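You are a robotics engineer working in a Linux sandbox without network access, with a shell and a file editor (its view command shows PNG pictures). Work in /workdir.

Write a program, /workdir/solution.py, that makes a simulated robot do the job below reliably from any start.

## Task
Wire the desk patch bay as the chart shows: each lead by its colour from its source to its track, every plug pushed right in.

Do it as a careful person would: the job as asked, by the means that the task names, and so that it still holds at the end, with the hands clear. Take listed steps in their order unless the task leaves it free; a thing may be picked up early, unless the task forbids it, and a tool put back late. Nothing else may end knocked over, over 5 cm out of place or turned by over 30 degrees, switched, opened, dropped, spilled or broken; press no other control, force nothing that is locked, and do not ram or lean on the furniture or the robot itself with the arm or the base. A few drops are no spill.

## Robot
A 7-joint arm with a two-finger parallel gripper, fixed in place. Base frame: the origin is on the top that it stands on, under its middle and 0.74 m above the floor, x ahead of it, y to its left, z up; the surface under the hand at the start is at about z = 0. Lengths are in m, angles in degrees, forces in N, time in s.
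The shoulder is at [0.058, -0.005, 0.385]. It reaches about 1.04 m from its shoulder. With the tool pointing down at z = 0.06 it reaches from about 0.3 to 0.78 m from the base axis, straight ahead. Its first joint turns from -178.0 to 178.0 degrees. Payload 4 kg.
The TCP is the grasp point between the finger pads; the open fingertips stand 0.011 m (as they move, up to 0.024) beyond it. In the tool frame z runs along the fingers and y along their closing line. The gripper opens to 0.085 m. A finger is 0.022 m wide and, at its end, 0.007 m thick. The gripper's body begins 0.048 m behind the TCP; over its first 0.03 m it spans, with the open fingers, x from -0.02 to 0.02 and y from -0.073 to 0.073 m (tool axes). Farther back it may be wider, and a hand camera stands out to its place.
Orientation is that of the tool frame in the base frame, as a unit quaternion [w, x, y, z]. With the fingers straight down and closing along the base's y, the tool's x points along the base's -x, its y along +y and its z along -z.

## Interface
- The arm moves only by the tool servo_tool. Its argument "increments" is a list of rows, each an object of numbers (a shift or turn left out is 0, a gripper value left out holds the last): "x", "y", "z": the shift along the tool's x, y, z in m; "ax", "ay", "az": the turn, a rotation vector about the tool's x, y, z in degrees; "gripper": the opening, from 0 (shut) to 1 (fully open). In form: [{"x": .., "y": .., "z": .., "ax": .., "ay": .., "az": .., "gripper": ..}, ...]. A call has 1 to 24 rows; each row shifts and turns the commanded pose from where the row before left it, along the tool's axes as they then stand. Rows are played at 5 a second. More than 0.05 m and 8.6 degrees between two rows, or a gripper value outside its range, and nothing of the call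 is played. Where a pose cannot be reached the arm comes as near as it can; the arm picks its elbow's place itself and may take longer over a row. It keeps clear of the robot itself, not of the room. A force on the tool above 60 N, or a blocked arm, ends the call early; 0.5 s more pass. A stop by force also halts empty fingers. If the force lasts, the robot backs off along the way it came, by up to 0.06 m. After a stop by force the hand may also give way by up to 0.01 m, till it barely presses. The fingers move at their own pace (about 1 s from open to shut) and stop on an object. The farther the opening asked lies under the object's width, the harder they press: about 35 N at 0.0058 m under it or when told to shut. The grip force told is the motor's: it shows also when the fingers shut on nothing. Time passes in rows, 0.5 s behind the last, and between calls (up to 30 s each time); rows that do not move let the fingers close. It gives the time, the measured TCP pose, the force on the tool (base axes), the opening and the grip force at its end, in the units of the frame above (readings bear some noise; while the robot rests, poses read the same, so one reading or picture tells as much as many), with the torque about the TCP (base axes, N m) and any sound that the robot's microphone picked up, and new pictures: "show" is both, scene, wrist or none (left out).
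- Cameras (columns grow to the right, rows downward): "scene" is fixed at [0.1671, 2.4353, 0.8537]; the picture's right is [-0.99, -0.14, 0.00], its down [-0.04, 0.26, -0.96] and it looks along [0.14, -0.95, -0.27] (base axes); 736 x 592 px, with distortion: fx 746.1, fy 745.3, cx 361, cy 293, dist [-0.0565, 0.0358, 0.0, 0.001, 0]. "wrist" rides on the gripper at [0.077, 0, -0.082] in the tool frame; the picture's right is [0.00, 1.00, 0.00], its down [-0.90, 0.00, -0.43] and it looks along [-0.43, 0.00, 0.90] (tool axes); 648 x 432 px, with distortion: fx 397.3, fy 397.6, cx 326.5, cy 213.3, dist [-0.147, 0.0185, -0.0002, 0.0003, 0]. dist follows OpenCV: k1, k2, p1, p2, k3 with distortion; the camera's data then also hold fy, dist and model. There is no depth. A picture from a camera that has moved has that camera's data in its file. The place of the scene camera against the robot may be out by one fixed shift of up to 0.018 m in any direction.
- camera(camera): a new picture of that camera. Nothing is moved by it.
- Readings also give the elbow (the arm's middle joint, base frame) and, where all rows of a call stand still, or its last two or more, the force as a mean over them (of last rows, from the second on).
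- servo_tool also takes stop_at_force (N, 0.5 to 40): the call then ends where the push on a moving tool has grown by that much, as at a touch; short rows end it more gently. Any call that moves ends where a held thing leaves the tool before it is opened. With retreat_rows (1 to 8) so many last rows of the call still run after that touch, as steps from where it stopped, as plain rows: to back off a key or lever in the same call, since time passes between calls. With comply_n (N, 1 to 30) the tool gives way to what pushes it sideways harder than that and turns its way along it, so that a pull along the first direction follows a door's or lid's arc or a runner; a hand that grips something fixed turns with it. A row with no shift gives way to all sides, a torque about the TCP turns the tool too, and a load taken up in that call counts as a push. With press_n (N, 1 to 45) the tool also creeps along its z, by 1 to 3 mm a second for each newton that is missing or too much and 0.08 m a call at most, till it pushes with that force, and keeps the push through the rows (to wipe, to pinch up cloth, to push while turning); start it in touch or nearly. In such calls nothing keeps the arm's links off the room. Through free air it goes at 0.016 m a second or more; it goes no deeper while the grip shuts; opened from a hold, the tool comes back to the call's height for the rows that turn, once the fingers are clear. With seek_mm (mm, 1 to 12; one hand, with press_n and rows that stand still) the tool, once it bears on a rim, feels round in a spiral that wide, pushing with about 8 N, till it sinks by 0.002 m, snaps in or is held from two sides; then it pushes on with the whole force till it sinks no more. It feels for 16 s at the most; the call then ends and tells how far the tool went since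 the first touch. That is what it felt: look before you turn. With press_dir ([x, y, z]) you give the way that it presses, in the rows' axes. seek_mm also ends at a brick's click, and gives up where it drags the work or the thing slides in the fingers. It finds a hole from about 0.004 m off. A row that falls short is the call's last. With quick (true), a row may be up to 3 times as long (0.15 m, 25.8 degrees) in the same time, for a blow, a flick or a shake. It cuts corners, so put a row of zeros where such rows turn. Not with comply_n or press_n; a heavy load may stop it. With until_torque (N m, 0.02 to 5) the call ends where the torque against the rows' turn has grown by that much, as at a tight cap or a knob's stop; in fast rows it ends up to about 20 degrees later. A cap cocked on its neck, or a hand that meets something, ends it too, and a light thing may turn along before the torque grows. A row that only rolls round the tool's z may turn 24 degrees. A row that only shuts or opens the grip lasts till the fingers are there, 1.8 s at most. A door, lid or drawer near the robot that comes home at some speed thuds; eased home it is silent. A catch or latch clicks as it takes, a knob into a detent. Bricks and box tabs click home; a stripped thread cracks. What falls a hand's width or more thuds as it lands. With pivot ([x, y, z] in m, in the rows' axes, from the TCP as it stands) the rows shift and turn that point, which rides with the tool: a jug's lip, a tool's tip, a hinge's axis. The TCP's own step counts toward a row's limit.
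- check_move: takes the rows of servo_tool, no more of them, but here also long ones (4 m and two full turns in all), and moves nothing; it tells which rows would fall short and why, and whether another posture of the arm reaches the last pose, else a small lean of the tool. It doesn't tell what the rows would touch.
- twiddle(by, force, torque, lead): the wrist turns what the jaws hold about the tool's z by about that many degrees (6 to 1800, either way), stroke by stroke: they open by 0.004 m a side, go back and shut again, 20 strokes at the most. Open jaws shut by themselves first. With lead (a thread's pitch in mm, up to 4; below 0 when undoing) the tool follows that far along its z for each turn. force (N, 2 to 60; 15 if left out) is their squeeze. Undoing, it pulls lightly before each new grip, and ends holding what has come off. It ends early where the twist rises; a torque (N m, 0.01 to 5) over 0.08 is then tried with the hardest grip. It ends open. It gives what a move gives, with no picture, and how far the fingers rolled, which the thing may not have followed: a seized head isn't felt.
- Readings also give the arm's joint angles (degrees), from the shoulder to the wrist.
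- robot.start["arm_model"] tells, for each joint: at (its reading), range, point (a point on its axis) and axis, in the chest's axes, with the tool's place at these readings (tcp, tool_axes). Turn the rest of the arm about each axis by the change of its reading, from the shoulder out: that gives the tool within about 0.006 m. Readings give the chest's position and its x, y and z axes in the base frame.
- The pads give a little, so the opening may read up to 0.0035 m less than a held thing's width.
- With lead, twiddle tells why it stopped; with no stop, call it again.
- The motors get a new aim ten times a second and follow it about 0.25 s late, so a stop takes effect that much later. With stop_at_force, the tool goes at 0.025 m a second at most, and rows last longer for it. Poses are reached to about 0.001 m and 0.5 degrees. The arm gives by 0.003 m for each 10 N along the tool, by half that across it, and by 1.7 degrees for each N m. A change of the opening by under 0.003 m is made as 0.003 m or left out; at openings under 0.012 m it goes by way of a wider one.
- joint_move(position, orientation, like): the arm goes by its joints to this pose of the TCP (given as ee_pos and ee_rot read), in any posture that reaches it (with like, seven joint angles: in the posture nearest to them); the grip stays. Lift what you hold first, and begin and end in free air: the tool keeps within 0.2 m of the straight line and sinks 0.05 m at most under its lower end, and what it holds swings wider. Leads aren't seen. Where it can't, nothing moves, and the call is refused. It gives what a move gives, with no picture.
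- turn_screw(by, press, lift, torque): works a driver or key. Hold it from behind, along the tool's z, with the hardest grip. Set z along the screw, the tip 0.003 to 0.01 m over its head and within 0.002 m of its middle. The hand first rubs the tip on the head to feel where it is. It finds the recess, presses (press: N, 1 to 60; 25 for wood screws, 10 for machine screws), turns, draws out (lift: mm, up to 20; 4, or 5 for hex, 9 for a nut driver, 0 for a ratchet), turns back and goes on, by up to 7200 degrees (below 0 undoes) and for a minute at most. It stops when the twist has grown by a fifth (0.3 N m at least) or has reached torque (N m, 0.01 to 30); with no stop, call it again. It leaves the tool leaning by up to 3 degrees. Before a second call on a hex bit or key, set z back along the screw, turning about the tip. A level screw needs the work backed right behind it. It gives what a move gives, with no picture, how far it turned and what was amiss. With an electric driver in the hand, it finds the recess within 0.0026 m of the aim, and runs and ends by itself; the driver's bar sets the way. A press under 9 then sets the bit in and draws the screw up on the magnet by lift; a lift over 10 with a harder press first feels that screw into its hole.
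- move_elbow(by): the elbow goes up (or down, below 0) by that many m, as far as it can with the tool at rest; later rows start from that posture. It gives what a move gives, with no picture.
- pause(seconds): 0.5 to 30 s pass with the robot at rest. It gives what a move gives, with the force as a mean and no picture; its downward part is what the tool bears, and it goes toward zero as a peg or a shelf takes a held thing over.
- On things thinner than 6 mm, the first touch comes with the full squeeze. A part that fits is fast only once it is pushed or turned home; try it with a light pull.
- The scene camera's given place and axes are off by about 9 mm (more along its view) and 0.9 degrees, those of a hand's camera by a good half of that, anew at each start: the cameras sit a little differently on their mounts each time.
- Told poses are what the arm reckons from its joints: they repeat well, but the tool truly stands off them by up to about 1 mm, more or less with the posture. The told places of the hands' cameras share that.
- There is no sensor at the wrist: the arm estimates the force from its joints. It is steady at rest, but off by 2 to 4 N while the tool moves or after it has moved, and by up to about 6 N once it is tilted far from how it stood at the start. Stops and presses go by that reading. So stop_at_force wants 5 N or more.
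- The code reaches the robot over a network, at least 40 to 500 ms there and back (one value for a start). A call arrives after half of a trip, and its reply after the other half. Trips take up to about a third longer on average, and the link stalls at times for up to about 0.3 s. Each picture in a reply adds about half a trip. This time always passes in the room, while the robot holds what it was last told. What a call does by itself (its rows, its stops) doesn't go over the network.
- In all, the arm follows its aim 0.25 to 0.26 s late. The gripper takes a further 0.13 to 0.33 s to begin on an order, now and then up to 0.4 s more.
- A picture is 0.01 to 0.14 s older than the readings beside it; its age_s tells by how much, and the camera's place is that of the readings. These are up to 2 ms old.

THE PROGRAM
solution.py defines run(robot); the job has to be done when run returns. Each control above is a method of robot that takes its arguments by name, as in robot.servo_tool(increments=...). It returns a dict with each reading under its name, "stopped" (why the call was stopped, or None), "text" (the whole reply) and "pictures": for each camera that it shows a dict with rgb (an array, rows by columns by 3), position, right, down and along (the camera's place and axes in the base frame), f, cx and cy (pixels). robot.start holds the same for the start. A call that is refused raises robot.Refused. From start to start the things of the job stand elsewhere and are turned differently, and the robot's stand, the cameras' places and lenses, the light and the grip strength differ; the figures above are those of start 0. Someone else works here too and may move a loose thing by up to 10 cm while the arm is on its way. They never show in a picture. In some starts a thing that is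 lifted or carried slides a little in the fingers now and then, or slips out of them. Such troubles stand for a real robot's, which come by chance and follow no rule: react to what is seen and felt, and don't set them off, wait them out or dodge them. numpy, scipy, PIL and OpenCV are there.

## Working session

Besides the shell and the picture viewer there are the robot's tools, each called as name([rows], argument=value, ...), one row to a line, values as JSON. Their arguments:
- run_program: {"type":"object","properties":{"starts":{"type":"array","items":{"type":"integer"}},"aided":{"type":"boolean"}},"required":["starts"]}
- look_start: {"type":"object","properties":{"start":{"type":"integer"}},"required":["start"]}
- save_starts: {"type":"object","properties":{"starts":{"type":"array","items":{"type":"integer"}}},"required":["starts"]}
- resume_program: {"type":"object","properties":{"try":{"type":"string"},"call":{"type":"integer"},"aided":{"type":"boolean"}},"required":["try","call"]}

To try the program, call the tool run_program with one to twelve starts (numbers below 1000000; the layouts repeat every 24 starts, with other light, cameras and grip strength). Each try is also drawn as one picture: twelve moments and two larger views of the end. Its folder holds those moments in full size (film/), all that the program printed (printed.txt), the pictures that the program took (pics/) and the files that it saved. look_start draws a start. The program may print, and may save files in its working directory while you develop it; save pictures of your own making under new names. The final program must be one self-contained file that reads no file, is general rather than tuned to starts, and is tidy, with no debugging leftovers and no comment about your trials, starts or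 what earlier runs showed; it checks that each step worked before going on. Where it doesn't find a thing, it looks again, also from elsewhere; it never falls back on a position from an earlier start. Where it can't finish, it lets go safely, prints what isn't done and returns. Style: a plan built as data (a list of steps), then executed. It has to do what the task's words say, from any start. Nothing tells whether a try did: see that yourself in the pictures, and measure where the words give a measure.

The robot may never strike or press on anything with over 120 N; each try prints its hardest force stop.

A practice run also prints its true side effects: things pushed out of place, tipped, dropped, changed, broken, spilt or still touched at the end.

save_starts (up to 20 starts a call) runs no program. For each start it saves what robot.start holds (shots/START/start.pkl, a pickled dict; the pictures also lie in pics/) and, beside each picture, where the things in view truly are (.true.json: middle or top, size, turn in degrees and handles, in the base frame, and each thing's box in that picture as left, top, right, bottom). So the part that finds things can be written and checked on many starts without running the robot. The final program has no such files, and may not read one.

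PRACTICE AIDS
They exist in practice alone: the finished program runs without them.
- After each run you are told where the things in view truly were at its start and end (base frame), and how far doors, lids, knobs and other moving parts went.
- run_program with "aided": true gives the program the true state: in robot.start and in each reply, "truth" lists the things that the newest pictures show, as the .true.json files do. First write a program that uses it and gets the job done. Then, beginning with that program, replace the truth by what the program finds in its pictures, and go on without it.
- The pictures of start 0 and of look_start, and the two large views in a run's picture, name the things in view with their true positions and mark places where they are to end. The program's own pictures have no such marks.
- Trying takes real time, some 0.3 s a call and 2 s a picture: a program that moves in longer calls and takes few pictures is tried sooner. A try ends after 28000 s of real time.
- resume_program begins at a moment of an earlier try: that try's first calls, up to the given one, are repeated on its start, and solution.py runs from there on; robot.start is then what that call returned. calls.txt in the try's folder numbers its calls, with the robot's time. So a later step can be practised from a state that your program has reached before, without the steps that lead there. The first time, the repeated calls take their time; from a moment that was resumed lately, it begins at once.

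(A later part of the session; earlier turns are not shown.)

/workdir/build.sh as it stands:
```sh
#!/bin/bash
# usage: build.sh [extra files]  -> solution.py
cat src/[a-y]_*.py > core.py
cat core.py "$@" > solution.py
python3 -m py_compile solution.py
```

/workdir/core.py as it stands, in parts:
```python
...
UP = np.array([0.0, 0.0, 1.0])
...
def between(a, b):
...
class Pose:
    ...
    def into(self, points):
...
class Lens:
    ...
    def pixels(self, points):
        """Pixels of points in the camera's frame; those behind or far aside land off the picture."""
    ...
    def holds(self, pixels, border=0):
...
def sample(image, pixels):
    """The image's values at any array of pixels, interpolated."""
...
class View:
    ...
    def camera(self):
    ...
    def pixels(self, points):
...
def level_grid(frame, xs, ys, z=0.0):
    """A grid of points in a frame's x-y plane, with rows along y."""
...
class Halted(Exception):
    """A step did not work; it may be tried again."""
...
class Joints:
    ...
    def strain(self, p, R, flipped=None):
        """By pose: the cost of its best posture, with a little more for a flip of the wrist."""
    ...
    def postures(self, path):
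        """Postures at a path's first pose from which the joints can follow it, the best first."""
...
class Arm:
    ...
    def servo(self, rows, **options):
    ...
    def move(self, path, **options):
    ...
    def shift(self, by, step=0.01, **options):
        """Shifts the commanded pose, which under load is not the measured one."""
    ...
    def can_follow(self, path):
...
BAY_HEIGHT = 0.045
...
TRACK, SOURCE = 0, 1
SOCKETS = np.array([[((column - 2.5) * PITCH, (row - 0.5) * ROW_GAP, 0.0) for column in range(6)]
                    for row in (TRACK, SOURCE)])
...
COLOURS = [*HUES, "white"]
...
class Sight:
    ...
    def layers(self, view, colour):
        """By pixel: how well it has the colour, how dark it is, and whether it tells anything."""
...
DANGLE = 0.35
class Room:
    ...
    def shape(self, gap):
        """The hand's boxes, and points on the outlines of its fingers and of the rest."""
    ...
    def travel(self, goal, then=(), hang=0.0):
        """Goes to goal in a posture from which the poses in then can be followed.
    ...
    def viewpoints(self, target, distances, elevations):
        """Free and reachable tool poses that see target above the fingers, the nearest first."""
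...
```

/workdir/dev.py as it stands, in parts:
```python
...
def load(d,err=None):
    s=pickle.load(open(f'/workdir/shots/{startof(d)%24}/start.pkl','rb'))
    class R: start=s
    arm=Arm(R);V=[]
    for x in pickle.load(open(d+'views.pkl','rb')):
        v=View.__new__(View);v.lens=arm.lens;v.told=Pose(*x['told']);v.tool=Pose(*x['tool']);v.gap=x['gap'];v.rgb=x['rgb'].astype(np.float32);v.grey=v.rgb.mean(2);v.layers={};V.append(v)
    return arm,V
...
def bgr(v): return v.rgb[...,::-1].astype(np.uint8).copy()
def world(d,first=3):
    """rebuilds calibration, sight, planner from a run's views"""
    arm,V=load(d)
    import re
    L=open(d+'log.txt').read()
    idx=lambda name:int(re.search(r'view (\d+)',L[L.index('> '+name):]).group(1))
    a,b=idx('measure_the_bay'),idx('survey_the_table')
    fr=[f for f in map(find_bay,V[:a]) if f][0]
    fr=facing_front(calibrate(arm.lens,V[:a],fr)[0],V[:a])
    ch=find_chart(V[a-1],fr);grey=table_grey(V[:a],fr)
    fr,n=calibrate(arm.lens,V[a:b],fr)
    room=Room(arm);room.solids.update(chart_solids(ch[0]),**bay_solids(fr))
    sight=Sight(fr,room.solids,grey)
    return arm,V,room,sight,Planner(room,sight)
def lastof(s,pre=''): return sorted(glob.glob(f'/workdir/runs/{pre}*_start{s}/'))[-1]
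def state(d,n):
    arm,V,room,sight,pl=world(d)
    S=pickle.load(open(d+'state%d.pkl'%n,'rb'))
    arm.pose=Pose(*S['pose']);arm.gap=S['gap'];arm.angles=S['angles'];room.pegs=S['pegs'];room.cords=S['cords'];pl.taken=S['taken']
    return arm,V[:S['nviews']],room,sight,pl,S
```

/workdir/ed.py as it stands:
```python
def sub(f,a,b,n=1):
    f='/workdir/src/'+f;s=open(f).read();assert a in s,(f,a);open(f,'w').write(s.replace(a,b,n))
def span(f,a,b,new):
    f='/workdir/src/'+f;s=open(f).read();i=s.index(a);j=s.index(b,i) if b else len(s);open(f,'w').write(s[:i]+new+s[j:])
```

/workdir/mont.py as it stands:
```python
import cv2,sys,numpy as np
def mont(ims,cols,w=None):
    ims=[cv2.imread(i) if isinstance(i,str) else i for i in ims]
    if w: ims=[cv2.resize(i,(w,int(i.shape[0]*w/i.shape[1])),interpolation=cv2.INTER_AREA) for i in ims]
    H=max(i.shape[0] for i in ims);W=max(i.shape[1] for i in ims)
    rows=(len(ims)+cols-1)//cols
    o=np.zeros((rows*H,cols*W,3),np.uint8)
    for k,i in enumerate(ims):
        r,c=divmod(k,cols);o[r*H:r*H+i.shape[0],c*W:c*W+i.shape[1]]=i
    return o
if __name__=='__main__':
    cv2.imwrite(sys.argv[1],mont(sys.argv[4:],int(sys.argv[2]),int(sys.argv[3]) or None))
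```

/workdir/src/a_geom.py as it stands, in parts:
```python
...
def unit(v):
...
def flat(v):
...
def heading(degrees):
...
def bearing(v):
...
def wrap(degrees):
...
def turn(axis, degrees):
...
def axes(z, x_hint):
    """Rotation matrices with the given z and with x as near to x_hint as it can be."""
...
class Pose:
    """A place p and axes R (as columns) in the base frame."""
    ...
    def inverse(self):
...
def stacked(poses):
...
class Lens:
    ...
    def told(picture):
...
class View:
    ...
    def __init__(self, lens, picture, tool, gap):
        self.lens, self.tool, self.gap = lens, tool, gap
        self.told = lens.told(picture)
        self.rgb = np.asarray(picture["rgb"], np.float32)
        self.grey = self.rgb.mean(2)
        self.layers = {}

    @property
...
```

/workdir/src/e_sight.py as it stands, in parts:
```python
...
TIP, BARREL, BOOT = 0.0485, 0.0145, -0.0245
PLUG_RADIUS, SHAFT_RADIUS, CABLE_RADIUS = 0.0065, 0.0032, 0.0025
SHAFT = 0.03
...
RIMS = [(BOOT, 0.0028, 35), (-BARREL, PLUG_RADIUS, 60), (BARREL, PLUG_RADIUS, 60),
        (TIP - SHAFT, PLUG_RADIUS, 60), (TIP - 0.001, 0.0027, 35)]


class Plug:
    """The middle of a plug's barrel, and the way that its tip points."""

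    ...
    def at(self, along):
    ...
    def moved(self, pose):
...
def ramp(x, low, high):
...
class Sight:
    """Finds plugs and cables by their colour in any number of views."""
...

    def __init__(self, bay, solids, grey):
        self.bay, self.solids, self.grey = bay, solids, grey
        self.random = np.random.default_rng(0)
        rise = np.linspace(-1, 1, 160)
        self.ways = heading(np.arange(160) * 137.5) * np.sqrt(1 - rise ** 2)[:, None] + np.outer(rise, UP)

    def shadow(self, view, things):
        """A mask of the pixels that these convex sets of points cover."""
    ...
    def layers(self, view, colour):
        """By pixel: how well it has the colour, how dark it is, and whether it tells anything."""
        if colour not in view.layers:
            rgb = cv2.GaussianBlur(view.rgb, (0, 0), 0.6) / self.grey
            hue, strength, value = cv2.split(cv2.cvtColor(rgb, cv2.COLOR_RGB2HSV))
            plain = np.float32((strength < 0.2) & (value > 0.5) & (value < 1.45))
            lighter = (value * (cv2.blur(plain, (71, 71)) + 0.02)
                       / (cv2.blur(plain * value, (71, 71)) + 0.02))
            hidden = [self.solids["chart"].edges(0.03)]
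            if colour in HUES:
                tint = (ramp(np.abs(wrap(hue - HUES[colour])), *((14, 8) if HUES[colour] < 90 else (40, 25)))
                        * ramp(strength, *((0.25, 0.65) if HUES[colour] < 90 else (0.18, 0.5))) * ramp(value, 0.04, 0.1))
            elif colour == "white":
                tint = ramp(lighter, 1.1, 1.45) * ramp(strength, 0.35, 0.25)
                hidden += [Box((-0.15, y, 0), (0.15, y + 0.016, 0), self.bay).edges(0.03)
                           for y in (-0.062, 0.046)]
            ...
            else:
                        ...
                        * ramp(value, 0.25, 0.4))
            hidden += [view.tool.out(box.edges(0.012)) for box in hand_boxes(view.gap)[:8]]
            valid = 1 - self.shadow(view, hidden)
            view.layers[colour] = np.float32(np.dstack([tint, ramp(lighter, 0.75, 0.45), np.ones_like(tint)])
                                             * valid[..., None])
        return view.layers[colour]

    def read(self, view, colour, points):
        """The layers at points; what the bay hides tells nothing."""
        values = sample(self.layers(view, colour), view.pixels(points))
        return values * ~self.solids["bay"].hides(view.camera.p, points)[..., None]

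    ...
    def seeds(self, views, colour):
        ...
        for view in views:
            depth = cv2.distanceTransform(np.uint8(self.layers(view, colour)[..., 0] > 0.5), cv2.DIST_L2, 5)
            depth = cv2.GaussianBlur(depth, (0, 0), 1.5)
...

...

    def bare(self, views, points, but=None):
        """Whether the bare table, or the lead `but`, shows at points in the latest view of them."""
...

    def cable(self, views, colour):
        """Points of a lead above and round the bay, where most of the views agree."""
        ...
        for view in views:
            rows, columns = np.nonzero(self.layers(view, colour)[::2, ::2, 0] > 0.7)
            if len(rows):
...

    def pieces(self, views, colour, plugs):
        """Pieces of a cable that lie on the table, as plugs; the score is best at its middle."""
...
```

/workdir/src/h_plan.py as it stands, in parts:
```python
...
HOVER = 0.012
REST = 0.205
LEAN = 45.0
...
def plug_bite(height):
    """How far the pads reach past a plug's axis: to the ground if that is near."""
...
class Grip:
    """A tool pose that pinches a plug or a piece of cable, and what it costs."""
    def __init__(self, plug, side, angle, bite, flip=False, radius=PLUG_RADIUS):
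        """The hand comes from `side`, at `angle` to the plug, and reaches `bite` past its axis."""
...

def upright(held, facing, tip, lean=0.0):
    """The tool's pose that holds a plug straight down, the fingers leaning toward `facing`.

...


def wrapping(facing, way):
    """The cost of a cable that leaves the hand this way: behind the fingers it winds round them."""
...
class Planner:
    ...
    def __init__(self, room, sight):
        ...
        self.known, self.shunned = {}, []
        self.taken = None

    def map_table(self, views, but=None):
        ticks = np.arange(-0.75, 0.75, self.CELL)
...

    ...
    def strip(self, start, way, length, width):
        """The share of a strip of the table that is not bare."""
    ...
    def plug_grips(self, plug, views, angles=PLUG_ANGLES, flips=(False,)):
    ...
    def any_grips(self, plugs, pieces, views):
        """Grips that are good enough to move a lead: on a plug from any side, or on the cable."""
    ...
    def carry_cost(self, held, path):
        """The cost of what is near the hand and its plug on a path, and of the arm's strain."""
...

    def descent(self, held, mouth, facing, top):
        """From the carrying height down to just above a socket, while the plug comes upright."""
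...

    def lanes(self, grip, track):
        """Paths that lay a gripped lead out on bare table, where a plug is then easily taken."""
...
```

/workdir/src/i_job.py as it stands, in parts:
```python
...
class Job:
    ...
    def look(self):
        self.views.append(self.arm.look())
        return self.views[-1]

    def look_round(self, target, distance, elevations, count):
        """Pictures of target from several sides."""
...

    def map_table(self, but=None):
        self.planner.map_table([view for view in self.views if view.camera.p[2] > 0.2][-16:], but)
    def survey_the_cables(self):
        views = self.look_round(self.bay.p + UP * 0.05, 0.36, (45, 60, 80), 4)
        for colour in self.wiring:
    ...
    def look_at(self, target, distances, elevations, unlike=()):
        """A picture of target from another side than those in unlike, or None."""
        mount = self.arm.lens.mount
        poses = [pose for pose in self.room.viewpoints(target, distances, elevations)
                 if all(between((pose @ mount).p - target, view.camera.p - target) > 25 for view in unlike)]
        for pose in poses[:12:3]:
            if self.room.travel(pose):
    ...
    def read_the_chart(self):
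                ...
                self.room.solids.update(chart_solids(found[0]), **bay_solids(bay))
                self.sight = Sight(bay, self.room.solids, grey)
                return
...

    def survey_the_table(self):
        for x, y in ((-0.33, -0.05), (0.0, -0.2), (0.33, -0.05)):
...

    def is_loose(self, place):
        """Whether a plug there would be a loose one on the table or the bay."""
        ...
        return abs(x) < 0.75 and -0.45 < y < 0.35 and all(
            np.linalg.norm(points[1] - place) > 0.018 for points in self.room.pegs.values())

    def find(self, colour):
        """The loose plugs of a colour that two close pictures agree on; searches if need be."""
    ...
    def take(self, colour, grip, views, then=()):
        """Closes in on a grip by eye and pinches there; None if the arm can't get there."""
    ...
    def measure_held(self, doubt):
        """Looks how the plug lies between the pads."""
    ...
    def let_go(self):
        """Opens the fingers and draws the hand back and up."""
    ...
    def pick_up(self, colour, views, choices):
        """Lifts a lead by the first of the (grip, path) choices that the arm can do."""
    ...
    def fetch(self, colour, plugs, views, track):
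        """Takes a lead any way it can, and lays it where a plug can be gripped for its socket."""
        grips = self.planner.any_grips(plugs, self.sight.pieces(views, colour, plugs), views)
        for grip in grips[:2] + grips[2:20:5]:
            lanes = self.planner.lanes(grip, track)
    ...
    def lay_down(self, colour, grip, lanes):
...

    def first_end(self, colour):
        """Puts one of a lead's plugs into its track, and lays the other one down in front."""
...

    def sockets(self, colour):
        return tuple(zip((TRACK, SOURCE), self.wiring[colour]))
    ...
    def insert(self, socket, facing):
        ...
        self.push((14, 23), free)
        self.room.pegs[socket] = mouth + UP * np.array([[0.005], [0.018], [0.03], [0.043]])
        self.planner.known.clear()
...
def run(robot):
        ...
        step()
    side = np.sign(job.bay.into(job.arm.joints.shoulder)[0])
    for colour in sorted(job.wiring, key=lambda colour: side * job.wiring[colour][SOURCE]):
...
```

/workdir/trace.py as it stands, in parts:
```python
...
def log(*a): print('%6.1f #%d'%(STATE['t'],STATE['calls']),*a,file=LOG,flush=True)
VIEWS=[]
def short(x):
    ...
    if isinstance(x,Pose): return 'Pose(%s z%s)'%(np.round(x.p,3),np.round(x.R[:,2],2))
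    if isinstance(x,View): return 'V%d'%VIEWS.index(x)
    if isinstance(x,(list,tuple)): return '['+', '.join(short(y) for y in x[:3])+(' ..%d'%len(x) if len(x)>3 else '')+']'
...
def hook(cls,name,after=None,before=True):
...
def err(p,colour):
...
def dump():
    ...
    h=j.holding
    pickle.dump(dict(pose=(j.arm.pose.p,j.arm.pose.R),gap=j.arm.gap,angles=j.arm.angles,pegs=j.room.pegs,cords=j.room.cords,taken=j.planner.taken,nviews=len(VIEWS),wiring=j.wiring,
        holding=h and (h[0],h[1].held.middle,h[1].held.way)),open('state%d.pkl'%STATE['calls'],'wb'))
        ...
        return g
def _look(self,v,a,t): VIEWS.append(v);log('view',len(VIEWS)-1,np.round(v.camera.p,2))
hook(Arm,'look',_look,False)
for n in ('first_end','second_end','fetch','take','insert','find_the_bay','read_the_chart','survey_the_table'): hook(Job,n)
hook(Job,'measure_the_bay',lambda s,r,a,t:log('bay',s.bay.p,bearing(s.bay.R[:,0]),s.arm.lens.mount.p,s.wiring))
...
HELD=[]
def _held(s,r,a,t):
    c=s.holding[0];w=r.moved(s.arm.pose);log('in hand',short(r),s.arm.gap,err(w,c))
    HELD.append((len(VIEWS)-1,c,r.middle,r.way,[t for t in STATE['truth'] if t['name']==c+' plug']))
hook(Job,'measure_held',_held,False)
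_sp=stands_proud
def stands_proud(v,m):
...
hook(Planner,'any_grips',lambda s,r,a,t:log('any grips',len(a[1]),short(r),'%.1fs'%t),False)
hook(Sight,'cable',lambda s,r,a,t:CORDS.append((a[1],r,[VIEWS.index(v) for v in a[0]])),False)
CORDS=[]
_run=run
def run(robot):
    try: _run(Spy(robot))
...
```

```bash
cd /workdir; ls shots | tr '\n' ' '; ls shots/0/pics; cat > t13.py <<'E'
from dev import *
ims=[]
for s in range(12):
    d=lastof(s,'019');arm,V,room,sight,pl=world(d)
    xs=np.arange(-0.62,0.62,0.003);ys=np.arange(0.33,-0.45,-0.003)
    g=level_grid(pl.bay,xs,ys,-BAY_HEIGHT+.003)
    acc=np.zeros(g.shape);best=np.full(g.shape[:2],1e9)
    for v in V[3:]:
        px=v.pixels(g);ok=v.lens.holds(px)&(sample(sight.layers(v,'table'),px)[...,2]>.99);v.layers={}
        q=np.where(ok,between(v.camera.p-g,UP),1e9)
        m=q<best;acc[m]=sample(v.rgb,px)[m];best=np.minimum(best,q)
    im=acc[...,::-1].astype(np.uint8).copy()
    sh=pl.bay.into(arm.joints.shoulder)
    cv2.circle(im,(int((sh[0]+.62)/.003),int((.33-sh[1])/.003)),8,(255,0,255),2)
    cv2.putText(im,str(s),(5,20),0,.7,(255,255,255),2)
    ims.append(im)
cv2.imwrite('v/a.png',mont(ims,3))
E
python3 t13.py
```

```text
0 1 10 11 12 13 14 15 16 17 18 19 2 20 21 22 23 3 4 5 6 7 8 9 000_scene.json
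000_scene.png
000_scene.true.json
000_wrist.json
000_wrist.png
000_wrist.true.json
```

View /workdir/v/a.png

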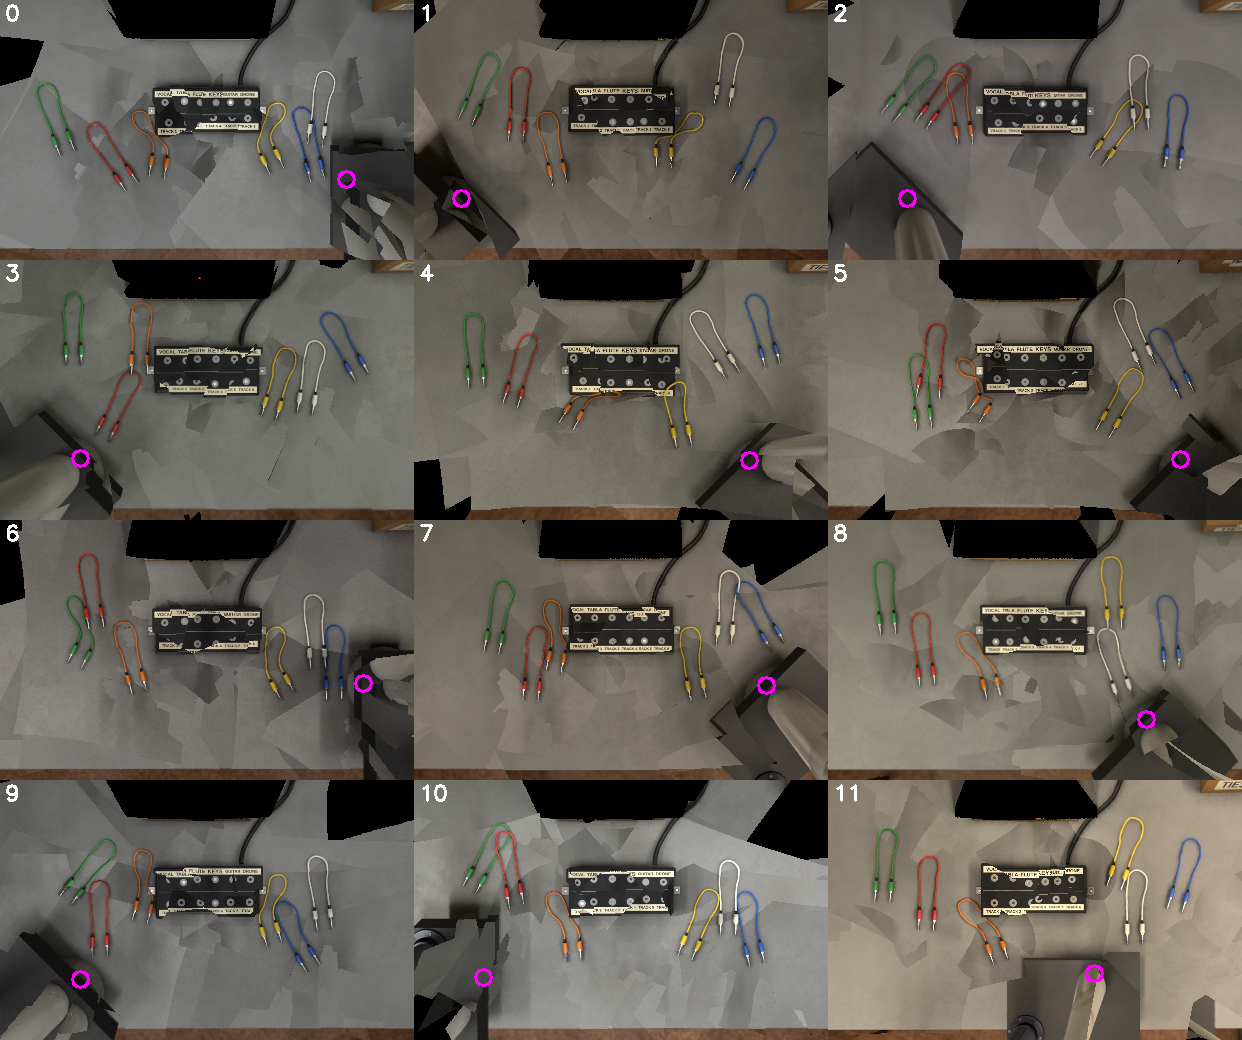

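```bash
cd /workdir; cat > t14.py <<'E'
from dev import *
d=lastof(0,'021');arm,V,room,sight,pl=world(d)
C,H=pickle.load(open(d+'cords.pkl','rb'))
sets={}
for c,p,vs in C: sets.setdefault(tuple(vs),[]).append((c,p))
print([(k,[(c,len(p)) for c,p in v]) for k,v in sets.items()][-3:])
k=list(sets)[-2]
col=dict(red=(0,0,255),yellow=(0,255,255),green=(0,255,0),blue=(255,0,0),white=(255,255,255),orange=(0,128,255))
ims=[bgr(V[i]) for i in k[:2]]
for ax in ((0,1),(0,2)):
    im=np.full((432,648,3),60,np.uint8)
    f=lambda q:(int(324+q[ax[0]]*1300),int((216 if ax[1]==1 else 330)-q[ax[1]]*1300))
    for s in SOCKETS.reshape(-1,3): cv2.circle(im,f(s),8,(128,128,128),1)
    for c,p in sets[k]:
        for q in pl.bay.into(p): cv2.circle(im,f(q),2,col[c],-1)
    ims.append(im)
cv2.imwrite('v/a.png',mont(ims,2))
E
python3 t14.py
```

```text
[((161, 162, 163, 164), [('red', 166), ('yellow', 464), ('green', 270), ('blue', 405), ('white', 119)]), ((174, 175, 176, 177), [('red', 322), ('orange', 335), ('yellow', 348), ('green', 244), ('blue', 484), ('white', 85)]), ((186, 187, 188, 189), [('red', 230), ('orange', 526), ('yellow', 396), ('green', 246), ('blue', 389), ('white', 110)])]
```

View /workdir/v/a.png

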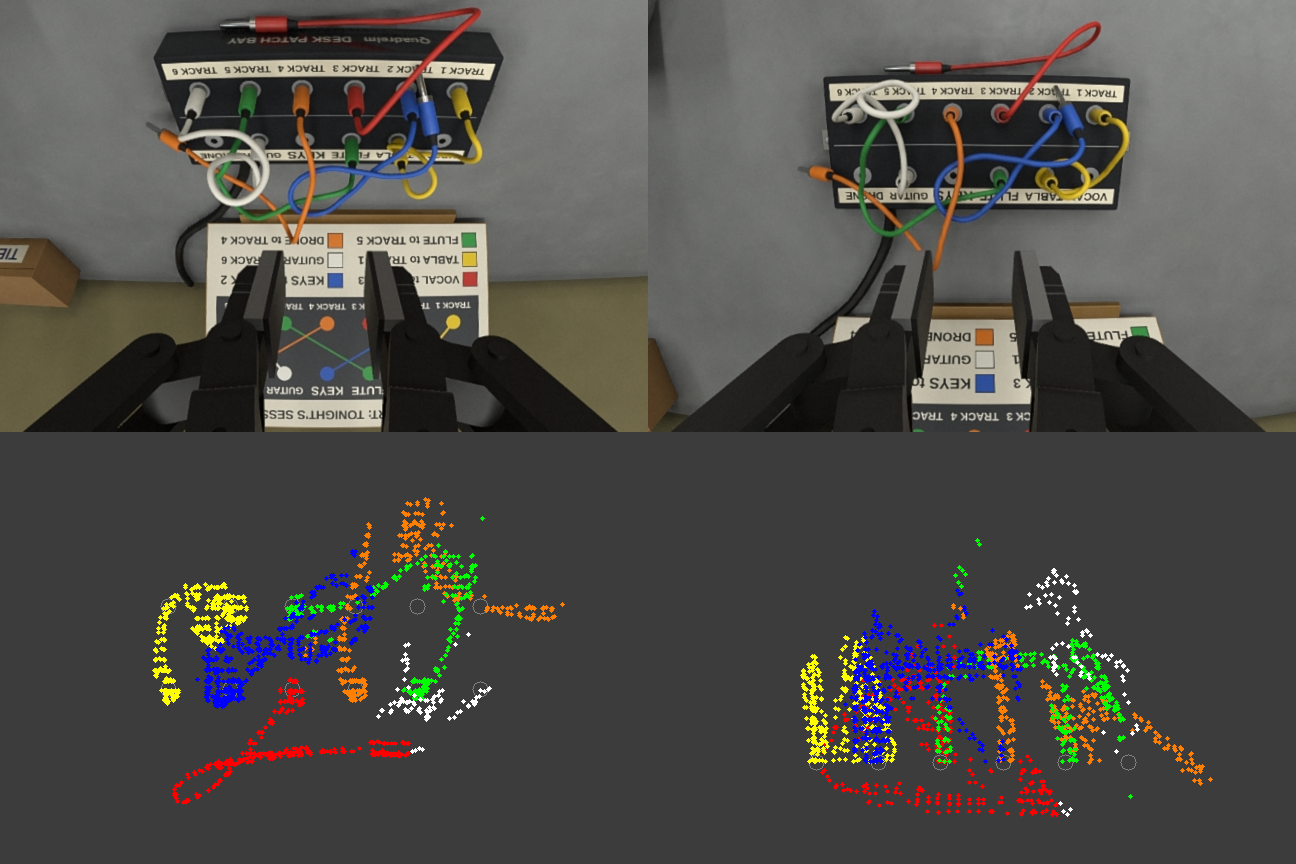

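```bash
cd /workdir; cp -r src src_v1; cat > e1.py <<'E'
from ed import *
# memory
sub('a_geom.py','''        self.rgb = np.asarray(picture["rgb"], np.float32)
        self.grey = self.rgb.mean(2)
        self.layers = {}
''','''        self.image = np.array(picture["rgb"], np.uint8)
        self.grey = self.rgb.mean(2)
        self.layers = {}

    @property
    def rgb(self):
        return self.image.astype(np.float32)
''')
sub('e_sight.py','''    def __init__(self, bay, solids, grey):
        self.bay, self.solids, self.grey = bay, solids, grey
''','''    def __init__(self, bay, room, grey):
        self.bay, self.solids, self.pegs, self.grey = bay, room.solids, room.pegs, grey
''')
sub('e_sight.py','''"""By pixel: how well it has the colour, how dark it is, and whether it tells anything."""''','''"""By pixel, as bytes: how well it has the colour, how dark it is, whether it tells anything."""''')
sub('e_sight.py','''            valid = 1 - self.shadow(view, hidden)
            view.layers[colour] = np.float32(np.dstack([tint, ramp(lighter, 0.75, 0.45), np.ones_like(tint)])
                                             * valid[..., None])
''','''            hidden += [peg[0] + STANDING for peg in self.pegs.values()]
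            valid = 255 - 255 * self.shadow(view, hidden)
            layers = np.dstack([tint, ramp(lighter, 0.75, 0.45), np.ones_like(tint)])
            view.layers[colour] = np.uint8(layers * valid[..., None])
''')
sub('e_sight.py','''        values = sample(self.layers(view, colour), view.pixels(points))
        return values *''','''        values = sample(self.layers(view, colour), view.pixels(points)) / np.float32(255)
        return values *''')
sub('e_sight.py','''            values = sample(self.layers(view, colour), view.pixels(points))
''','''            values = sample(self.layers(view, colour), view.pixels(points)) / np.float32(255)
''')
sub('e_sight.py','self.layers(view, colour)[..., 0] > 0.5','self.layers(view, colour)[..., 0] > 127')
sub('e_sight.py','[::2, ::2, 0] > 0.7','[::2, ::2, 0] > 180')
sub('e_sight.py','''        (TIP - SHAFT, PLUG_RADIUS, 60), (TIP - 0.001, 0.0027, 35)]
''','''        (TIP - SHAFT, PLUG_RADIUS, 60), (TIP - 0.001, 0.0027, 35)]
# Points round the barrel of a plug that is home, from its socket's mouth.
STANDING = np.array([heading(degrees) * PLUG_RADIUS + UP * z
                     for degrees in range(0, 360, 45) for z in (0.0, TIP + BARREL - SHAFT)])
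''')
span('e_sight.py','    def bare(','    def cable(','''    def bare(self, views, points, but=()):
        """Whether the bare table, or one of the leads `but`, shows at points in the latest view."""
        bare = np.zeros(points.shape[:-1], bool)
        for view in views:
            values = self.read(view, "table", points)
            free = values[..., 0] > 0.5
            for colour in but:
                free |= ndimage.maximum_filter(self.read(view, colour, points)[..., 0], 5) > 0.4
            bare = np.where(values[..., 2] > 0.99, free, bare)
        return bare

''')
sub('h_plan.py','def map_table(self, views, but=None):','def map_table(self, views, but):')
sub('h_plan.py','''        self.taken = None
''','''        self.taken = self.fan = None
''')
span('h_plan.py','    def descent(','    def lanes(','''    def eased(self, path):
        """The path with the hand leaning in or out where the arm would not reach it well."""
        leans = np.array([0, 10, -10, 20, -20, 30, -30])
        options = [Pose(pose.p, turn(np.cross(UP, pose.p - self.joints.shoulder), lean) @ pose.R)
                   for pose in path for lean in leans]
        cost = self.joints.strain(*stacked(options)).reshape(len(path), -1) + np.abs(leans) / 20
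        return [options[k * len(leans) + best] for k, best in enumerate(cost.argmin(1))]

    def descent(self, held, mouth, facing, top):
        """From the carrying height down to just above a socket, while the plug comes upright."""
        return [*self.eased([upright(held, facing, flat(mouth) + UP * top, LEAN),
                             upright(held, facing, flat(mouth) + UP * min(top - 0.03, 0.14), LEAN / 3)]),
                upright(held, facing, mouth + UP * 0.05), upright(held, facing, mouth + UP * HOVER)]

    def orbits(self, start, goal, track, height):
        """(cost, path) that take a tethered plug round its track toward goal, the hand upright.

        The cost is that of the twist that this puts into the cable.
        """
        anchor = flat(self.bay.out(SOCKETS[track]))
        first, last = flat(start.p) - anchor, flat(goal.p) - anchor
        yaw = bearing(start.R[:, 1]) + 90
        turned = wrap(bearing(goal.R[:, 1]) + 90 - bearing(last) - yaw + bearing(first))
        radii = (min(np.linalg.norm(first), 0.13), 0.07, min(np.linalg.norm(last), 0.13))
        swing = wrap(bearing(last) - bearing(first))
        for swing in [swing] + [swing - 360 * np.sign(swing)] * bool(abs(swing) > 120):
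            path = [Pose(anchor + heading(bearing(first) + swing * t) * np.interp(t, (0, 0.4, 1), radii)
                         + UP * max(height - 0.04 * (t == 0), start.p[2]),
                         axes(-UP, heading(yaw + (swing + turned) * t))) for t in np.arange(6) / 6]
            yield (((turned - swing) / 120) ** 2,
                   [start + (UP * 0.04 - unit(first) * 0.01), *self.eased(path)])

    def crossings(self, start, held, track, source, facing):
        """(cost, path) that take a tethered plug over the cables to its source, the cheapest first."""
        options = []
        for top in (0.13, 0.17, 0.21):
            descent = self.descent(held, self.bay.out(SOCKETS[source]), facing, top)
            for cost, path in self.orbits(start, descent[-1], track, top + 0.05):
                options.append((cost + self.carry_cost(held, path + descent[:2]) + 8 * top, path + descent))
        return sorted((option for option in options if option[0] < 50), key=lambda option: option[0])

    def returns(self, start, grip, track):
        """Paths that lay a tethered plug back at its rest, the cheapest first."""
        options = []
        for degrees, height in itertools.product((0, 10, -10), (0.1, 0.16, 0.22)):
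            rest = self.rest(track, self.fan[track] + degrees)
            laid = Grip(rest, UP, grip.angle, 0.0, grip.flip).pose + UP * 0.002
            above = laid + (UP * 0.05 - rest.way * 0.02)
            for cost, path in self.orbits(start, laid, track, height):
                path += [above, laid]
                options.append((cost / 3 + self.carry_cost(grip.held, path) + 4 * height + abs(degrees) / 10, path))
        return [path for cost, path in sorted(options, key=lambda option: option[0]) if cost < 50]

    def to_second(self, plug, views, track, source):
        """(cost, grip, facing, path) for a lead's second plug, the cheapest first."""
        anchor = self.bay.out(SOCKETS[track])
        home = anchor - self.bay.out(SOCKETS[source])
        pairs = []
        for grip in self.plug_grips(plug, views):
            entries = [(cost + wrapping(facing, home) + between(facing, -self.back) / 60, facing)
                       for cost, facing in self.entries_at(source, grip.angle)]
            grip.cost += wrapping(np.cross(UP, grip.pose.R[:, 1]), flat(plug.middle - anchor))
            pairs += [(grip.cost + cost + (60 - grip.angle) / 20, grip, facing)
                      for cost, facing in sorted(entries, key=lambda entry: entry[0])[:6:2]]
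        plans = []
        for cost, grip, facing in sorted(pairs, key=lambda pair: pair[0])[:16]:
            for extra, path in self.crossings(grip.pose, grip.held, track, source, facing):
                if self.joints.postures([grip.before, grip.pose, *path]):
                    plans.append((cost + extra, grip, facing, path))
                    break
            if len(plans) == 5:
                break
        return sorted(plans, key=lambda plan: plan[0])

    def entries_at(self, socket, angle):
        key = (socket, angle)
        if key not in self.known:
            self.known[key] = self.entries(socket, held_at(angle))
        return self.known[key]

    def rest(self, track, degrees):
        """A lead's second plug as it waits on the table, so many degrees off the bay's front."""
        way = turn(UP, degrees) @ -self.back
        return Plug(flat(self.bay.out(SOCKETS[track])) + way * REST + UP * PLUG_RADIUS, way)

    def litter(self, rest):
        return self.strip(rest.at(-0.08), rest.way, 0.15, 0.07)

    def rest_cost(self, track, rest):
        """The cost of laying a plug at a rest, and of gripping it there if it lies a little askew."""
        plugs = [Plug(rest.at(-0.015), turn(UP, skew) @ rest.way) for skew in (-12, 12)]
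        again = np.mean([min([grip.cost for grip in self.plug_grips(plug, (), (40, 50))], default=12)
                         for plug in plugs])
        entries = [(cost + wrapping(facing, rest.way), facing) for cost, facing in self.entries_at(track, 45)]
        cost, facing = min(entries, key=lambda entry: entry[0], default=(0.0, rest.way))
        path = self.laying(held_at(45), track, facing, rest)[:-2]
        return again + cost + min(self.carry_cost(held_at(45), path), 12) + 20 * self.litter(rest)

    def spread_fan(self):
        """Chooses for each track the way in which its lead is laid out, side by side with the rest."""
        angles, fans, before = np.arange(-90.0, 91.0, 7.5), [(0.0, [])], None
        for column in range(6):
            rests = [self.rest((TRACK, column), degrees) for degrees in angles]
            options = []
            for degrees, rest in zip(angles, rests):
                apart = [np.cross(q.way, rest.middle - q.middle)[2] for q in before] if before else [1.0]
                costs = [cost + 8 * ramp(gap, 0.085, 0.0) ** 2 for (cost, _), gap in zip(fans, apart)]
                best = int(np.argmin(costs))
                options.append((costs[best] + self.rest_cost((TRACK, column), rest) + (degrees / 60) ** 2,
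                                fans[best][1] + [degrees]))
            fans, before = options, rests
        self.fan = {(TRACK, column): degrees for column, degrees in enumerate(min(fans)[1])}

    def rests(self, track):
        """(cost, plug) for the places near the planned one where a second plug may wait."""
        rests = [(self.rest(track, self.fan[track] + off), off) for off in (0, 7, -7, 15, -15, 25, -25)]
        return [(self.rest_cost(track, rest) + (off / 10) ** 2, rest) for rest, off in rests]

    def laying(self, held, socket, facing, rest):
        """The path that lays a dangling plug down at its rest and ends over the other one's socket."""
        mouth = self.bay.out(SOCKETS[socket])
        yaw = wrap(bearing(facing) - bearing(rest.way))
        stops = ((0.15, 0.34, 0.0), (0.15, 0.3, 0.0), (0.1, 0.275, 0.1), (0.05, 0.23, 0.5))
        path = [upright(held, turn(UP, yaw * part) @ rest.way, flat(mouth) + rest.way * out + UP * height, LEAN)
                for out, height, part in stops]
        return self.eased(path) + self.descent(held, mouth, facing, 0.17)

    def to_first(self, held, socket, rests, entries):
        """(cost, facing, rest, path) for a lead's first plug, the cheapest first."""
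        pairs = [(cost + extra + wrapping(facing, rest.way) + between(facing, rest.way) / 60, facing, rest)
                 for cost, facing in entries for extra, rest in rests]
        plans = []
        for cost, facing, rest in sorted(pairs, key=lambda pair: pair[0])[:40:2]:
            path = self.laying(held, socket, facing, rest)
            cost += self.carry_cost(held, path[:-2])
            if cost < 80 and self.joints.postures(path):
                plans.append((cost, facing, rest, path))
                if len(plans) == 4:
                    break
        return sorted(plans, key=lambda plan: plan[0])

''')
sub('h_plan.py','''def upright(held''','''def held_at(angle):
    """A plug in the tool's frame, as a grip at this angle takes it off the table."""
    return Grip(Plug(UP, heading(0.0)), UP, angle, plug_bite(PLUG_RADIUS)).held


def upright(held''')
# job
sub('i_job.py','''        self.views.append(self.arm.look())
''','''        self.views = self.views[-39:] + [self.arm.look()]
''')
sub('i_job.py','def map_table(self, but=None):','def map_table(self, but):')
sub('i_job.py','''        poses = [pose for pose in self.room.viewpoints(target, distances, elevations)
                 if all(between((pose @ mount).p - target, view.camera.p - target) > 25 for view in unlike)]
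''','''        sides = [view.camera.p - target for view in unlike]
        poses = [pose for pose in self.room.viewpoints(target, distances, elevations)
                 if all(between((pose @ mount).p - target, side) > 25 for side in sides)]
        if len(sides) > 1:
            poses.sort(key=lambda pose: abs(between((pose @ mount).p - target, np.cross(*sides[-2:])) - 90) < 18)
''')
sub('i_job.py','Sight(bay, self.room.solids, grey)','Sight(bay, self.room, grey)')
sub('i_job.py','''views = self.look_round(self.bay.p + UP * 0.05, 0.36, (45, 60, 80), 4)''','''views = self.look_round(self.bay.out((0.0, -0.04, 0.03)), 0.38, (45, 60, 80), 4)''')
span('i_job.py','    def survey_the_table','    def is_loose','''    def look_over_table(self):
        places = ((-0.33, -0.05), (0.0, -0.2), (0.33, -0.05))
        views = [self.look_at(self.bay.out((x, y, -BAY_HEIGHT)), (0.55,), (55, 70, 85)) for x, y in places]
        return list(filter(None, views))

    def survey_the_table(self):
        views = self.look_over_table()
        for colour in self.wiring:
            plugs = self.sight.plugs(views, colour, self.is_loose)
            if plugs:
                self.last_seen[colour] = np.mean([plug.middle for plug in plugs], 0)
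        self.map_table(COLOURS)
        self.planner.spread_fan()

    def far_to_near(self, row):
        side = np.sign(self.bay.into(self.arm.joints.shoulder)[0])
        return sorted(self.wiring, key=lambda colour: side * self.wiring[colour][row])

    def track_order(self):
        """The leads from the far end on, but each after those that lie where it is to be laid out."""
        planner, order = self.planner, []
        rests = {colour: planner.rest(track, planner.fan[track])
                 for colour in self.wiring for track in self.sockets(colour)[:1]}
        self.map_table(COLOURS)
        clear, blocks = {colour: planner.litter(rest) for colour, rest in rests.items()}, {}
        for other in self.wiring:
            self.map_table(set(COLOURS) - {other})
            blocks[other] = {colour for colour, rest in rests.items() if planner.litter(rest) > clear[colour] + 0.02}
        for colour in self.far_to_near(TRACK):
            order += [other for other in self.wiring if other != colour and colour in blocks[other]] + [colour]
        return list(dict.fromkeys(order))

''')
sub('i_job.py','''np.linalg.norm(points[1] - place) > 0.018''','''np.linalg.norm(points[2] - place) > 0.018''')
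sub('i_job.py','''mouth + UP * np.array([[0.005], [0.018], [0.03], [0.043]])''','''mouth + np.outer([0.0, 0.009, 0.018, 0.03, 0.043], UP)''')
sub('i_job.py','''        grips = self.planner.any_grips(plugs, self.sight.pieces(views, colour, plugs), views)
''','''        self.look_over_table()
        self.map_table([colour])
        grips = self.planner.any_grips(plugs, self.sight.pieces(views, colour, plugs), views)
''')
span('i_job.py','    def first_end','    def sockets','''    def lay_back(self, colour, paths):
        """Lays the held plug of a lead that is in its track down at its rest."""
        for path in paths[:6]:
            if self.arm.can_follow(path):
                self.arm.move(path, step=0.02, angle=6)
                self.last_seen[colour] = flat(path[-1].p)
                return self.let_go()
        raise Halted(f"there is no way back to the {colour} plug's rest")

    def put_down(self):
        """Frees the hand after a step that did not work; a held lead is laid down first."""
        arm = self.arm
        if self.holding and self.arm.servo([{}])["finger_gap"] > CABLE_RADIUS:
            colour, grip = self.holding
            track = self.sockets(colour)[0]
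            try:
                if track in self.room.pegs:
                    return self.lay_back(colour, self.planner.returns(arm.pose, grip, track))
                self.map_table([colour])
                return self.lay_down(colour, grip, self.planner.lanes(grip, track))
            except Halted:
                arm.shift(UP * min(0.07 - arm.pose.p[2], 0.0), 0.02, stop_at_force=8)
        self.let_go()

    def first_end(self, colour):
        """Puts one of a lead's plugs into its track, and lays the other one down in front."""
        track, planner = self.sockets(colour)[0], self.planner
        for _ in range(3):
            self.look_at(self.bay.out((0.0, -0.2, -BAY_HEIGHT)), (0.55,), (65, 85))
            plugs, views = self.find(colour)
            self.map_table([colour, *self.room.cords])
            rests = planner.rests(track)
            plans = [(grip.cost + plan[0] + abs(grip.angle - 45) / 40, grip, plan[3])
                     for plug in plugs for grip in planner.plug_grips(plug, views)[:8]
                     for plan in planner.to_first(grip.held, track, rests, planner.entries_at(track, grip.angle))[:1]]
            plans.sort(key=lambda plan: plan[0])
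            if not self.pick_up(colour, views, [plan[1:] for plan in plans[:4]]):
                self.fetch(colour, plugs, views, track)
                continue
            held = self.measure_held(2.0)
            for _, facing, rest, path in planner.to_first(held, track, rests, planner.entries(track, held)):
                if self.room.travel(path[0], [*path[1:], path[-1] + UP * -0.04], DANGLE):
                    self.arm.servo([{}] * 8)
                    self.last_seen[colour] = rest.middle
                    self.arm.move(path[1:], step=0.015, angle=6)
                    self.insert(track, facing)
                    return self.survey_the_cables()
            raise Halted(f"there is no way to track {track[1] + 1}")
        raise Halted(f"the {colour} plugs can't be gripped")

    def second_end(self, colour):
        """Takes a lead's other plug over to its source."""
        track, source = self.sockets(colour)
        for _ in range(2):
            (plug, *_), views = self.find(colour)
            for cost, grip, facing, path in self.planner.to_second(plug, views, track, source):
                if cost < 20 and self.take(colour, grip, views, [*path, path[-1] + UP * -0.04]):
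                    self.arm.move(path[:1], step=0.015)
                    change = upright(grip.held, facing, UP).inverse() @ upright(self.measure_held(2.0), facing, UP)
                    self.arm.move([pose @ change for pose in path[1:]], step=0.02, angle=6)
                    self.insert(source, facing)
                    return self.survey_the_cables()
            self.straighten(colour, plug, views, track)
        raise Halted(f"the second {colour} plug can't be gripped")

    def straighten(self, colour, plug, views, track):
        """Takes a lead's second plug any way it can, and lays it at its rest."""
        for grip in self.planner.any_grips([plug], [], views)[:12:2]:
            paths = [path for path in self.planner.returns(grip.pose, grip, track)[:4]
                     if self.arm.joints.postures([grip.before, grip.pose, *path])]
            if paths and self.take(colour, grip, views, paths[0]):
                return self.lay_back(colour, paths)
        raise Halted(f"the second {colour} plug can't be reached")

''')
span('i_job.py','    side = np.sign(job.bay',None,'''    plan = ([(job.first_end, colour) for colour in job.track_order()]
            + [(job.second_end, colour) for colour in job.far_to_near(SOURCE)])
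    for step, colour in plan:
        track, source = job.sockets(colour)
        for _ in range(3):
            if (track in job.room.pegs) == (step == job.first_end) or source in job.room.pegs:
                break
            try:
                step(colour)
            except Halted:
                job.put_down()
''')
E
python3 e1.py
python3 - <<'E'
import re
s=open('/workdir/trace.py').read()
s=s.replace("return 'V%d'%VIEWS.index(x)","return 'V%d'%x.number")
s=s.replace("def _look(self,v,a,t): VIEWS.append(v);log(","def _look(self,v,a,t): v.number=len(VIEWS);VIEWS.append(dict(told=(v.told.p,v.told.R),tool=(v.tool.p,v.tool.R),gap=v.gap,png=cv2.imencode('.png',v.image)[1].tobytes()));log(")
s=s.replace("[VIEWS.index(v) for v in a[0]]","[v.number for v in a[0]]")
s=re.sub(r"pickle.dump\(\[dict\(told.*\n","pickle.dump(VIEWS,open('views.pkl','wb'))\n",s)
s=s.replace("'survey_the_table'): hook","'survey_the_table','put_down','straighten'): hook")
s=s.replace("taken=j.planner.taken,","taken=j.planner.taken,fan=j.planner.fan,")
s=s.replace("CORDS=[]","CORDS=[]\nhook(Planner,'spread_fan',lambda s,r,a,t:log('fan',list(map(float,s.fan.values())),'%.1fs'%t),False)\nhook(Job,'survey_the_cables',lambda s,r,a,t:dump(),False)")
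s=s.replace("def _held(s,r,a,t):\n    c=s.holding[0];w=r.moved(s.arm.pose);log('in hand',short(r),s.arm.gap,err(w,c))","def _held(s,r,a,t):\n    c=s.holding[0];w=r.moved(s.arm.pose);log('in hand',short(r),s.arm.gap,err(w,c))")
s=s.replace("hook(Job,'measure_held',_held,False)","hook(Job,'measure_held',_held,False)\nhook(Job,'find',lambda s,r,a,t:log('found',a[0],[(s.bay.into(p.middle).round(3).tolist(),round(float(wrap(bearing(p.way)-bearing(-s.bay.R[:,1]))))) for p in r[0]]),False)")
open('/workdir/trace.py','w').write(s)
s=open('/workdir/dev.py').read()
s=s.replace("v.rgb=x['rgb'].astype(np.float32);v.grey=v.rgb.mean(2);v.layers={};V.append(v)","v.image=x['rgb'] if 'rgb' in x else cv2.imdecode(np.frombuffer(x['png'],np.uint8),1);v.grey=v.rgb.mean(2);v.layers={};V.append(v)")
s=s.replace("Sight(fr,room.solids,grey)","Sight(fr,room,grey);room.front=-fr.R[:,1]")
s=s.replace("room.pegs=S['pegs']","room.pegs.update(S['pegs']);pl.fan=S.get('fan')")
open('/workdir/dev.py','w').write(s)
E
./build.sh trace.py
cat > t15.py <<'E'
from dev import *
import sys
for s in map(int,sys.argv[1:]):
    d=lastof(s,'019');arm,V,room,sight,pl=world(d)
    job=Job.__new__(Job);job.arm=arm;job.room=room;job.sight=sight;job.planner=pl;job.bay=pl.bay
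    L=open(d+'log.txt').read();import re
    i=int(re.search(r'view (\d+)',L[L.index('> survey_the_table'):]).group(1))
    job.views=V[:i+3];job.wiring=dict(red=[2,0],yellow=[0,1],green=[4,2],blue=[1,3],white=[5,4],orange=[3,5])
    t=time.time();job.map_table(COLOURS);pl.spread_fan()
    print(s,pl.bay.into(arm.joints.shoulder)[:2].round(2),list(map(float,pl.fan.values())),[round(float(pl.rest_cost(k,pl.rest(k,a))),1) for k,a in pl.fan.items()],''.join(c[0] for c in job.track_order()),'%.0fs'%(time.time()-t))
    for k in pl.fan: room.pegs[k]=pl.bay.out(SOCKETS[k])+np.outer([0.0, 0.009, 0.018, 0.03, 0.043], UP)
    o=[]
    for c in job.far_to_near(SOURCE):
        tr,so=job.sockets(c);pl.known.clear();P=pl.to_second(pl.rest(tr,pl.fan[tr]),(),tr,so)
        o.append('%s %.1f a%d f%d'%(c[0],P[0][0],P[0][1].angle,wrap(bearing(P[0][2])-bearing(-pl.back))) if P else c[0]+' -')
        room.pegs[so]=pl.bay.out(SOCKETS[so])+np.outer([0.0, 0.009, 0.018, 0.03, 0.043], UP)
    print('    ',' | '.join(o),'%.0fs'%(time.time()-t),flush=True)
E
(python3 t15.py 0 1 2 3 4 5 > v/o1.txt 2>&1 & python3 t15.py 11 6 7 8 9 10 > v/o2.txt 2>&1; wait); cat v/o1.txt v/o2.txt
```

```text
0 [ 0.42 -0.21] [-22.5, -15.0, -7.5, 0.0, 7.5, 15.0] [0.2, 0.1, 0.2, 0.2, 0.2, 0.3] oybrgw 15s
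     r 2.7 a45 f-10 | y 4.1 a45 f0 | g 2.8 a45 f0 | b 3.1 a45 f0 | w 3.7 a50 f-30 | o 2.8 a45 f0 20s
1 [-0.48 -0.27] [-22.5, -7.5, 0.0, 7.5, 15.0, 22.5] [0.4, 0.3, 0.2, 0.2, 0.3, 0.8] wgorby 12s
     o 3.6 a50 f30 | w 4.6 a50 f30 | b 3.3 a45 f20 | g 3.5 a45 f9 | y 3.8 a50 f30 | r 3.0 a45 f0 16s
2 [-0.38 -0.26] [-15.0, -7.5, 0.0, 7.5, 15.0, 30.0] [0.4, 0.3, 0.2, 0.2, 0.2, 0.1] wgorby 12s
     o 3.0 a45 f10 | w 4.4 a45 f10 | b 3.0 a45 f0 | g 3.1 a45 f0 | y 3.6 a50 f30 | r 2.9 a45 f0 17s
3 [-0.38 -0.27] [-15.0, -7.5, 0.0, 7.5, 15.0, 30.0] [0.4, 0.3, 0.2, 0.2, 0.2, 0.1] wgorby 13s
     o 3.0 a45 f10 | w 4.4 a45 f10 | b 3.0 a45 f0 | g 3.1 a45 f0 | y 3.6 a50 f29 | r 2.9 a45 f0 18s
4 [ 0.39 -0.27] [-30.0, -15.0, -7.5, 0.0, 7.5, 15.0] [0.2, 0.2, 0.2, 0.2, 0.3, 0.4] ybrogw 13s
     r 3.0 a45 f-20 | y 4.4 a45 f-10 | g 3.1 a45 f0 | b 3.2 a45 f0 | w 3.6 a60 f-40 | o 2.9 a45 f0 18s
5 [ 0.44 -0.27] [-37.5, -22.5, -7.5, 0.0, 7.5, 15.0] [0.5, 0.1, 0.2, 0.2, 0.3, 0.3] ybrogw 12s
     r 3.3 a50 f-30 | y 4.5 a60 f-50 | g 3.0 a45 f-10 | b 3.5 a45 f-10 | w 3.6 a60 f-40 | o 3.0 a45 f0 18s
11 [ 0.18 -0.25] [-67.5, -52.5, -45.0, -37.5, 60.0, 75.0] [0.2, 0.9, 1.3, 13.3, 6.5, 1.1] yobrgw 12s
     r 2.8 a45 f0 | y 3.7 a60 f-50 | g 6.7 a50 f0 | b 4.7 a60 f-40 | w 5.1 a40 f0 | o - 15s
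6 [ 0.47 -0.16] [-22.5, -15.0, -7.5, 0.0, 7.5, 22.5] [0.2, 0.1, 0.2, 0.2, 0.2, 0.3] ybrogw 12s
     r 2.8 a45 f-10 | y 4.2 a45 f-10 | g 2.7 a45 f0 | b 3.1 a45 f0 | w 3.6 a55 f-30 | o 2.9 a45 f0 17s
7 [ 0.44 -0.17] [-37.5, -22.5, -15.0, -7.5, 0.0, 7.5] [0.2, 0.1, 0.1, 0.1, 0.2, 0.2] rybogw 14s
     r 2.5 a45 f-10 | y 4.2 a45 f0 | g 2.5 a45 f0 | b 3.2 a45 f0 | w 3.2 a55 f-30 | o 2.9 a45 f0 18s
8 [ 0.34 -0.27] [-37.5, -22.5, -15.0, -7.5, 0.0, 7.5] [0.1, 0.1, 0.2, 0.2, 0.2, 0.4] yobrgw 16s
     r 2.6 a45 f-10 | y 4.3 a45 f0 | g 2.8 a45 f0 | b 3.2 a45 f0 | w 3.5 a50 f-30 | o 2.9 a45 f0 20s
9 [-0.38 -0.27] [-15.0, -7.5, 0.0, 7.5, 15.0, 30.0] [0.4, 0.3, 0.2, 0.2, 0.2, 0.1] wgorby 12s
     o 3.1 a45 f10 | w 4.4 a45 f10 | b 3.0 a45 f0 | g 3.1 a45 f0 | y 3.6 a50 f30 | r 2.9 a45 f0 17s
10 [-0.41 -0.26] [-22.5, -7.5, 0.0, 7.5, 15.0, 22.5] [0.4, 0.3, 0.2, 0.2, 0.2, 0.2] ywgorb 12s
     o 3.1 a45 f19 | w 4.4 a45 f9 | b 3.0 a45 f9 | g 3.2 a45 f0 | y 4.1 a50 f30 | r 2.9 a45 f0 18s
```

```bash
cd /workdir; cat > e2.py <<'E'
from ed import *
span('i_job.py','    def track_order','    def is_loose','''    def track_order(self):
        """The leads from the far end on, but each after those that lie where it is to be laid out."""
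        planner, order = self.planner, []

        def litter(but):
            self.map_table(but)
            rests = {colour: planner.rest(track, planner.fan[track])
                     for colour in self.wiring for track in self.sockets(colour)[:1]}
            return {colour: planner.strip(rest.at(-0.16), rest.way, 0.24, 0.12) for colour, rest in rests.items()}

        clear, by = litter(COLOURS), {other: litter(set(COLOURS) - {other}) for other in self.wiring}
        for colour in self.far_to_near(TRACK):
            order += [other for other in by if by[other][colour] > clear[colour] + 0.015] + [colour]
        return list(dict.fromkeys(order))

''')
E
python3 e2.py; ./build.sh trace.py
```

```text
(no output)
```

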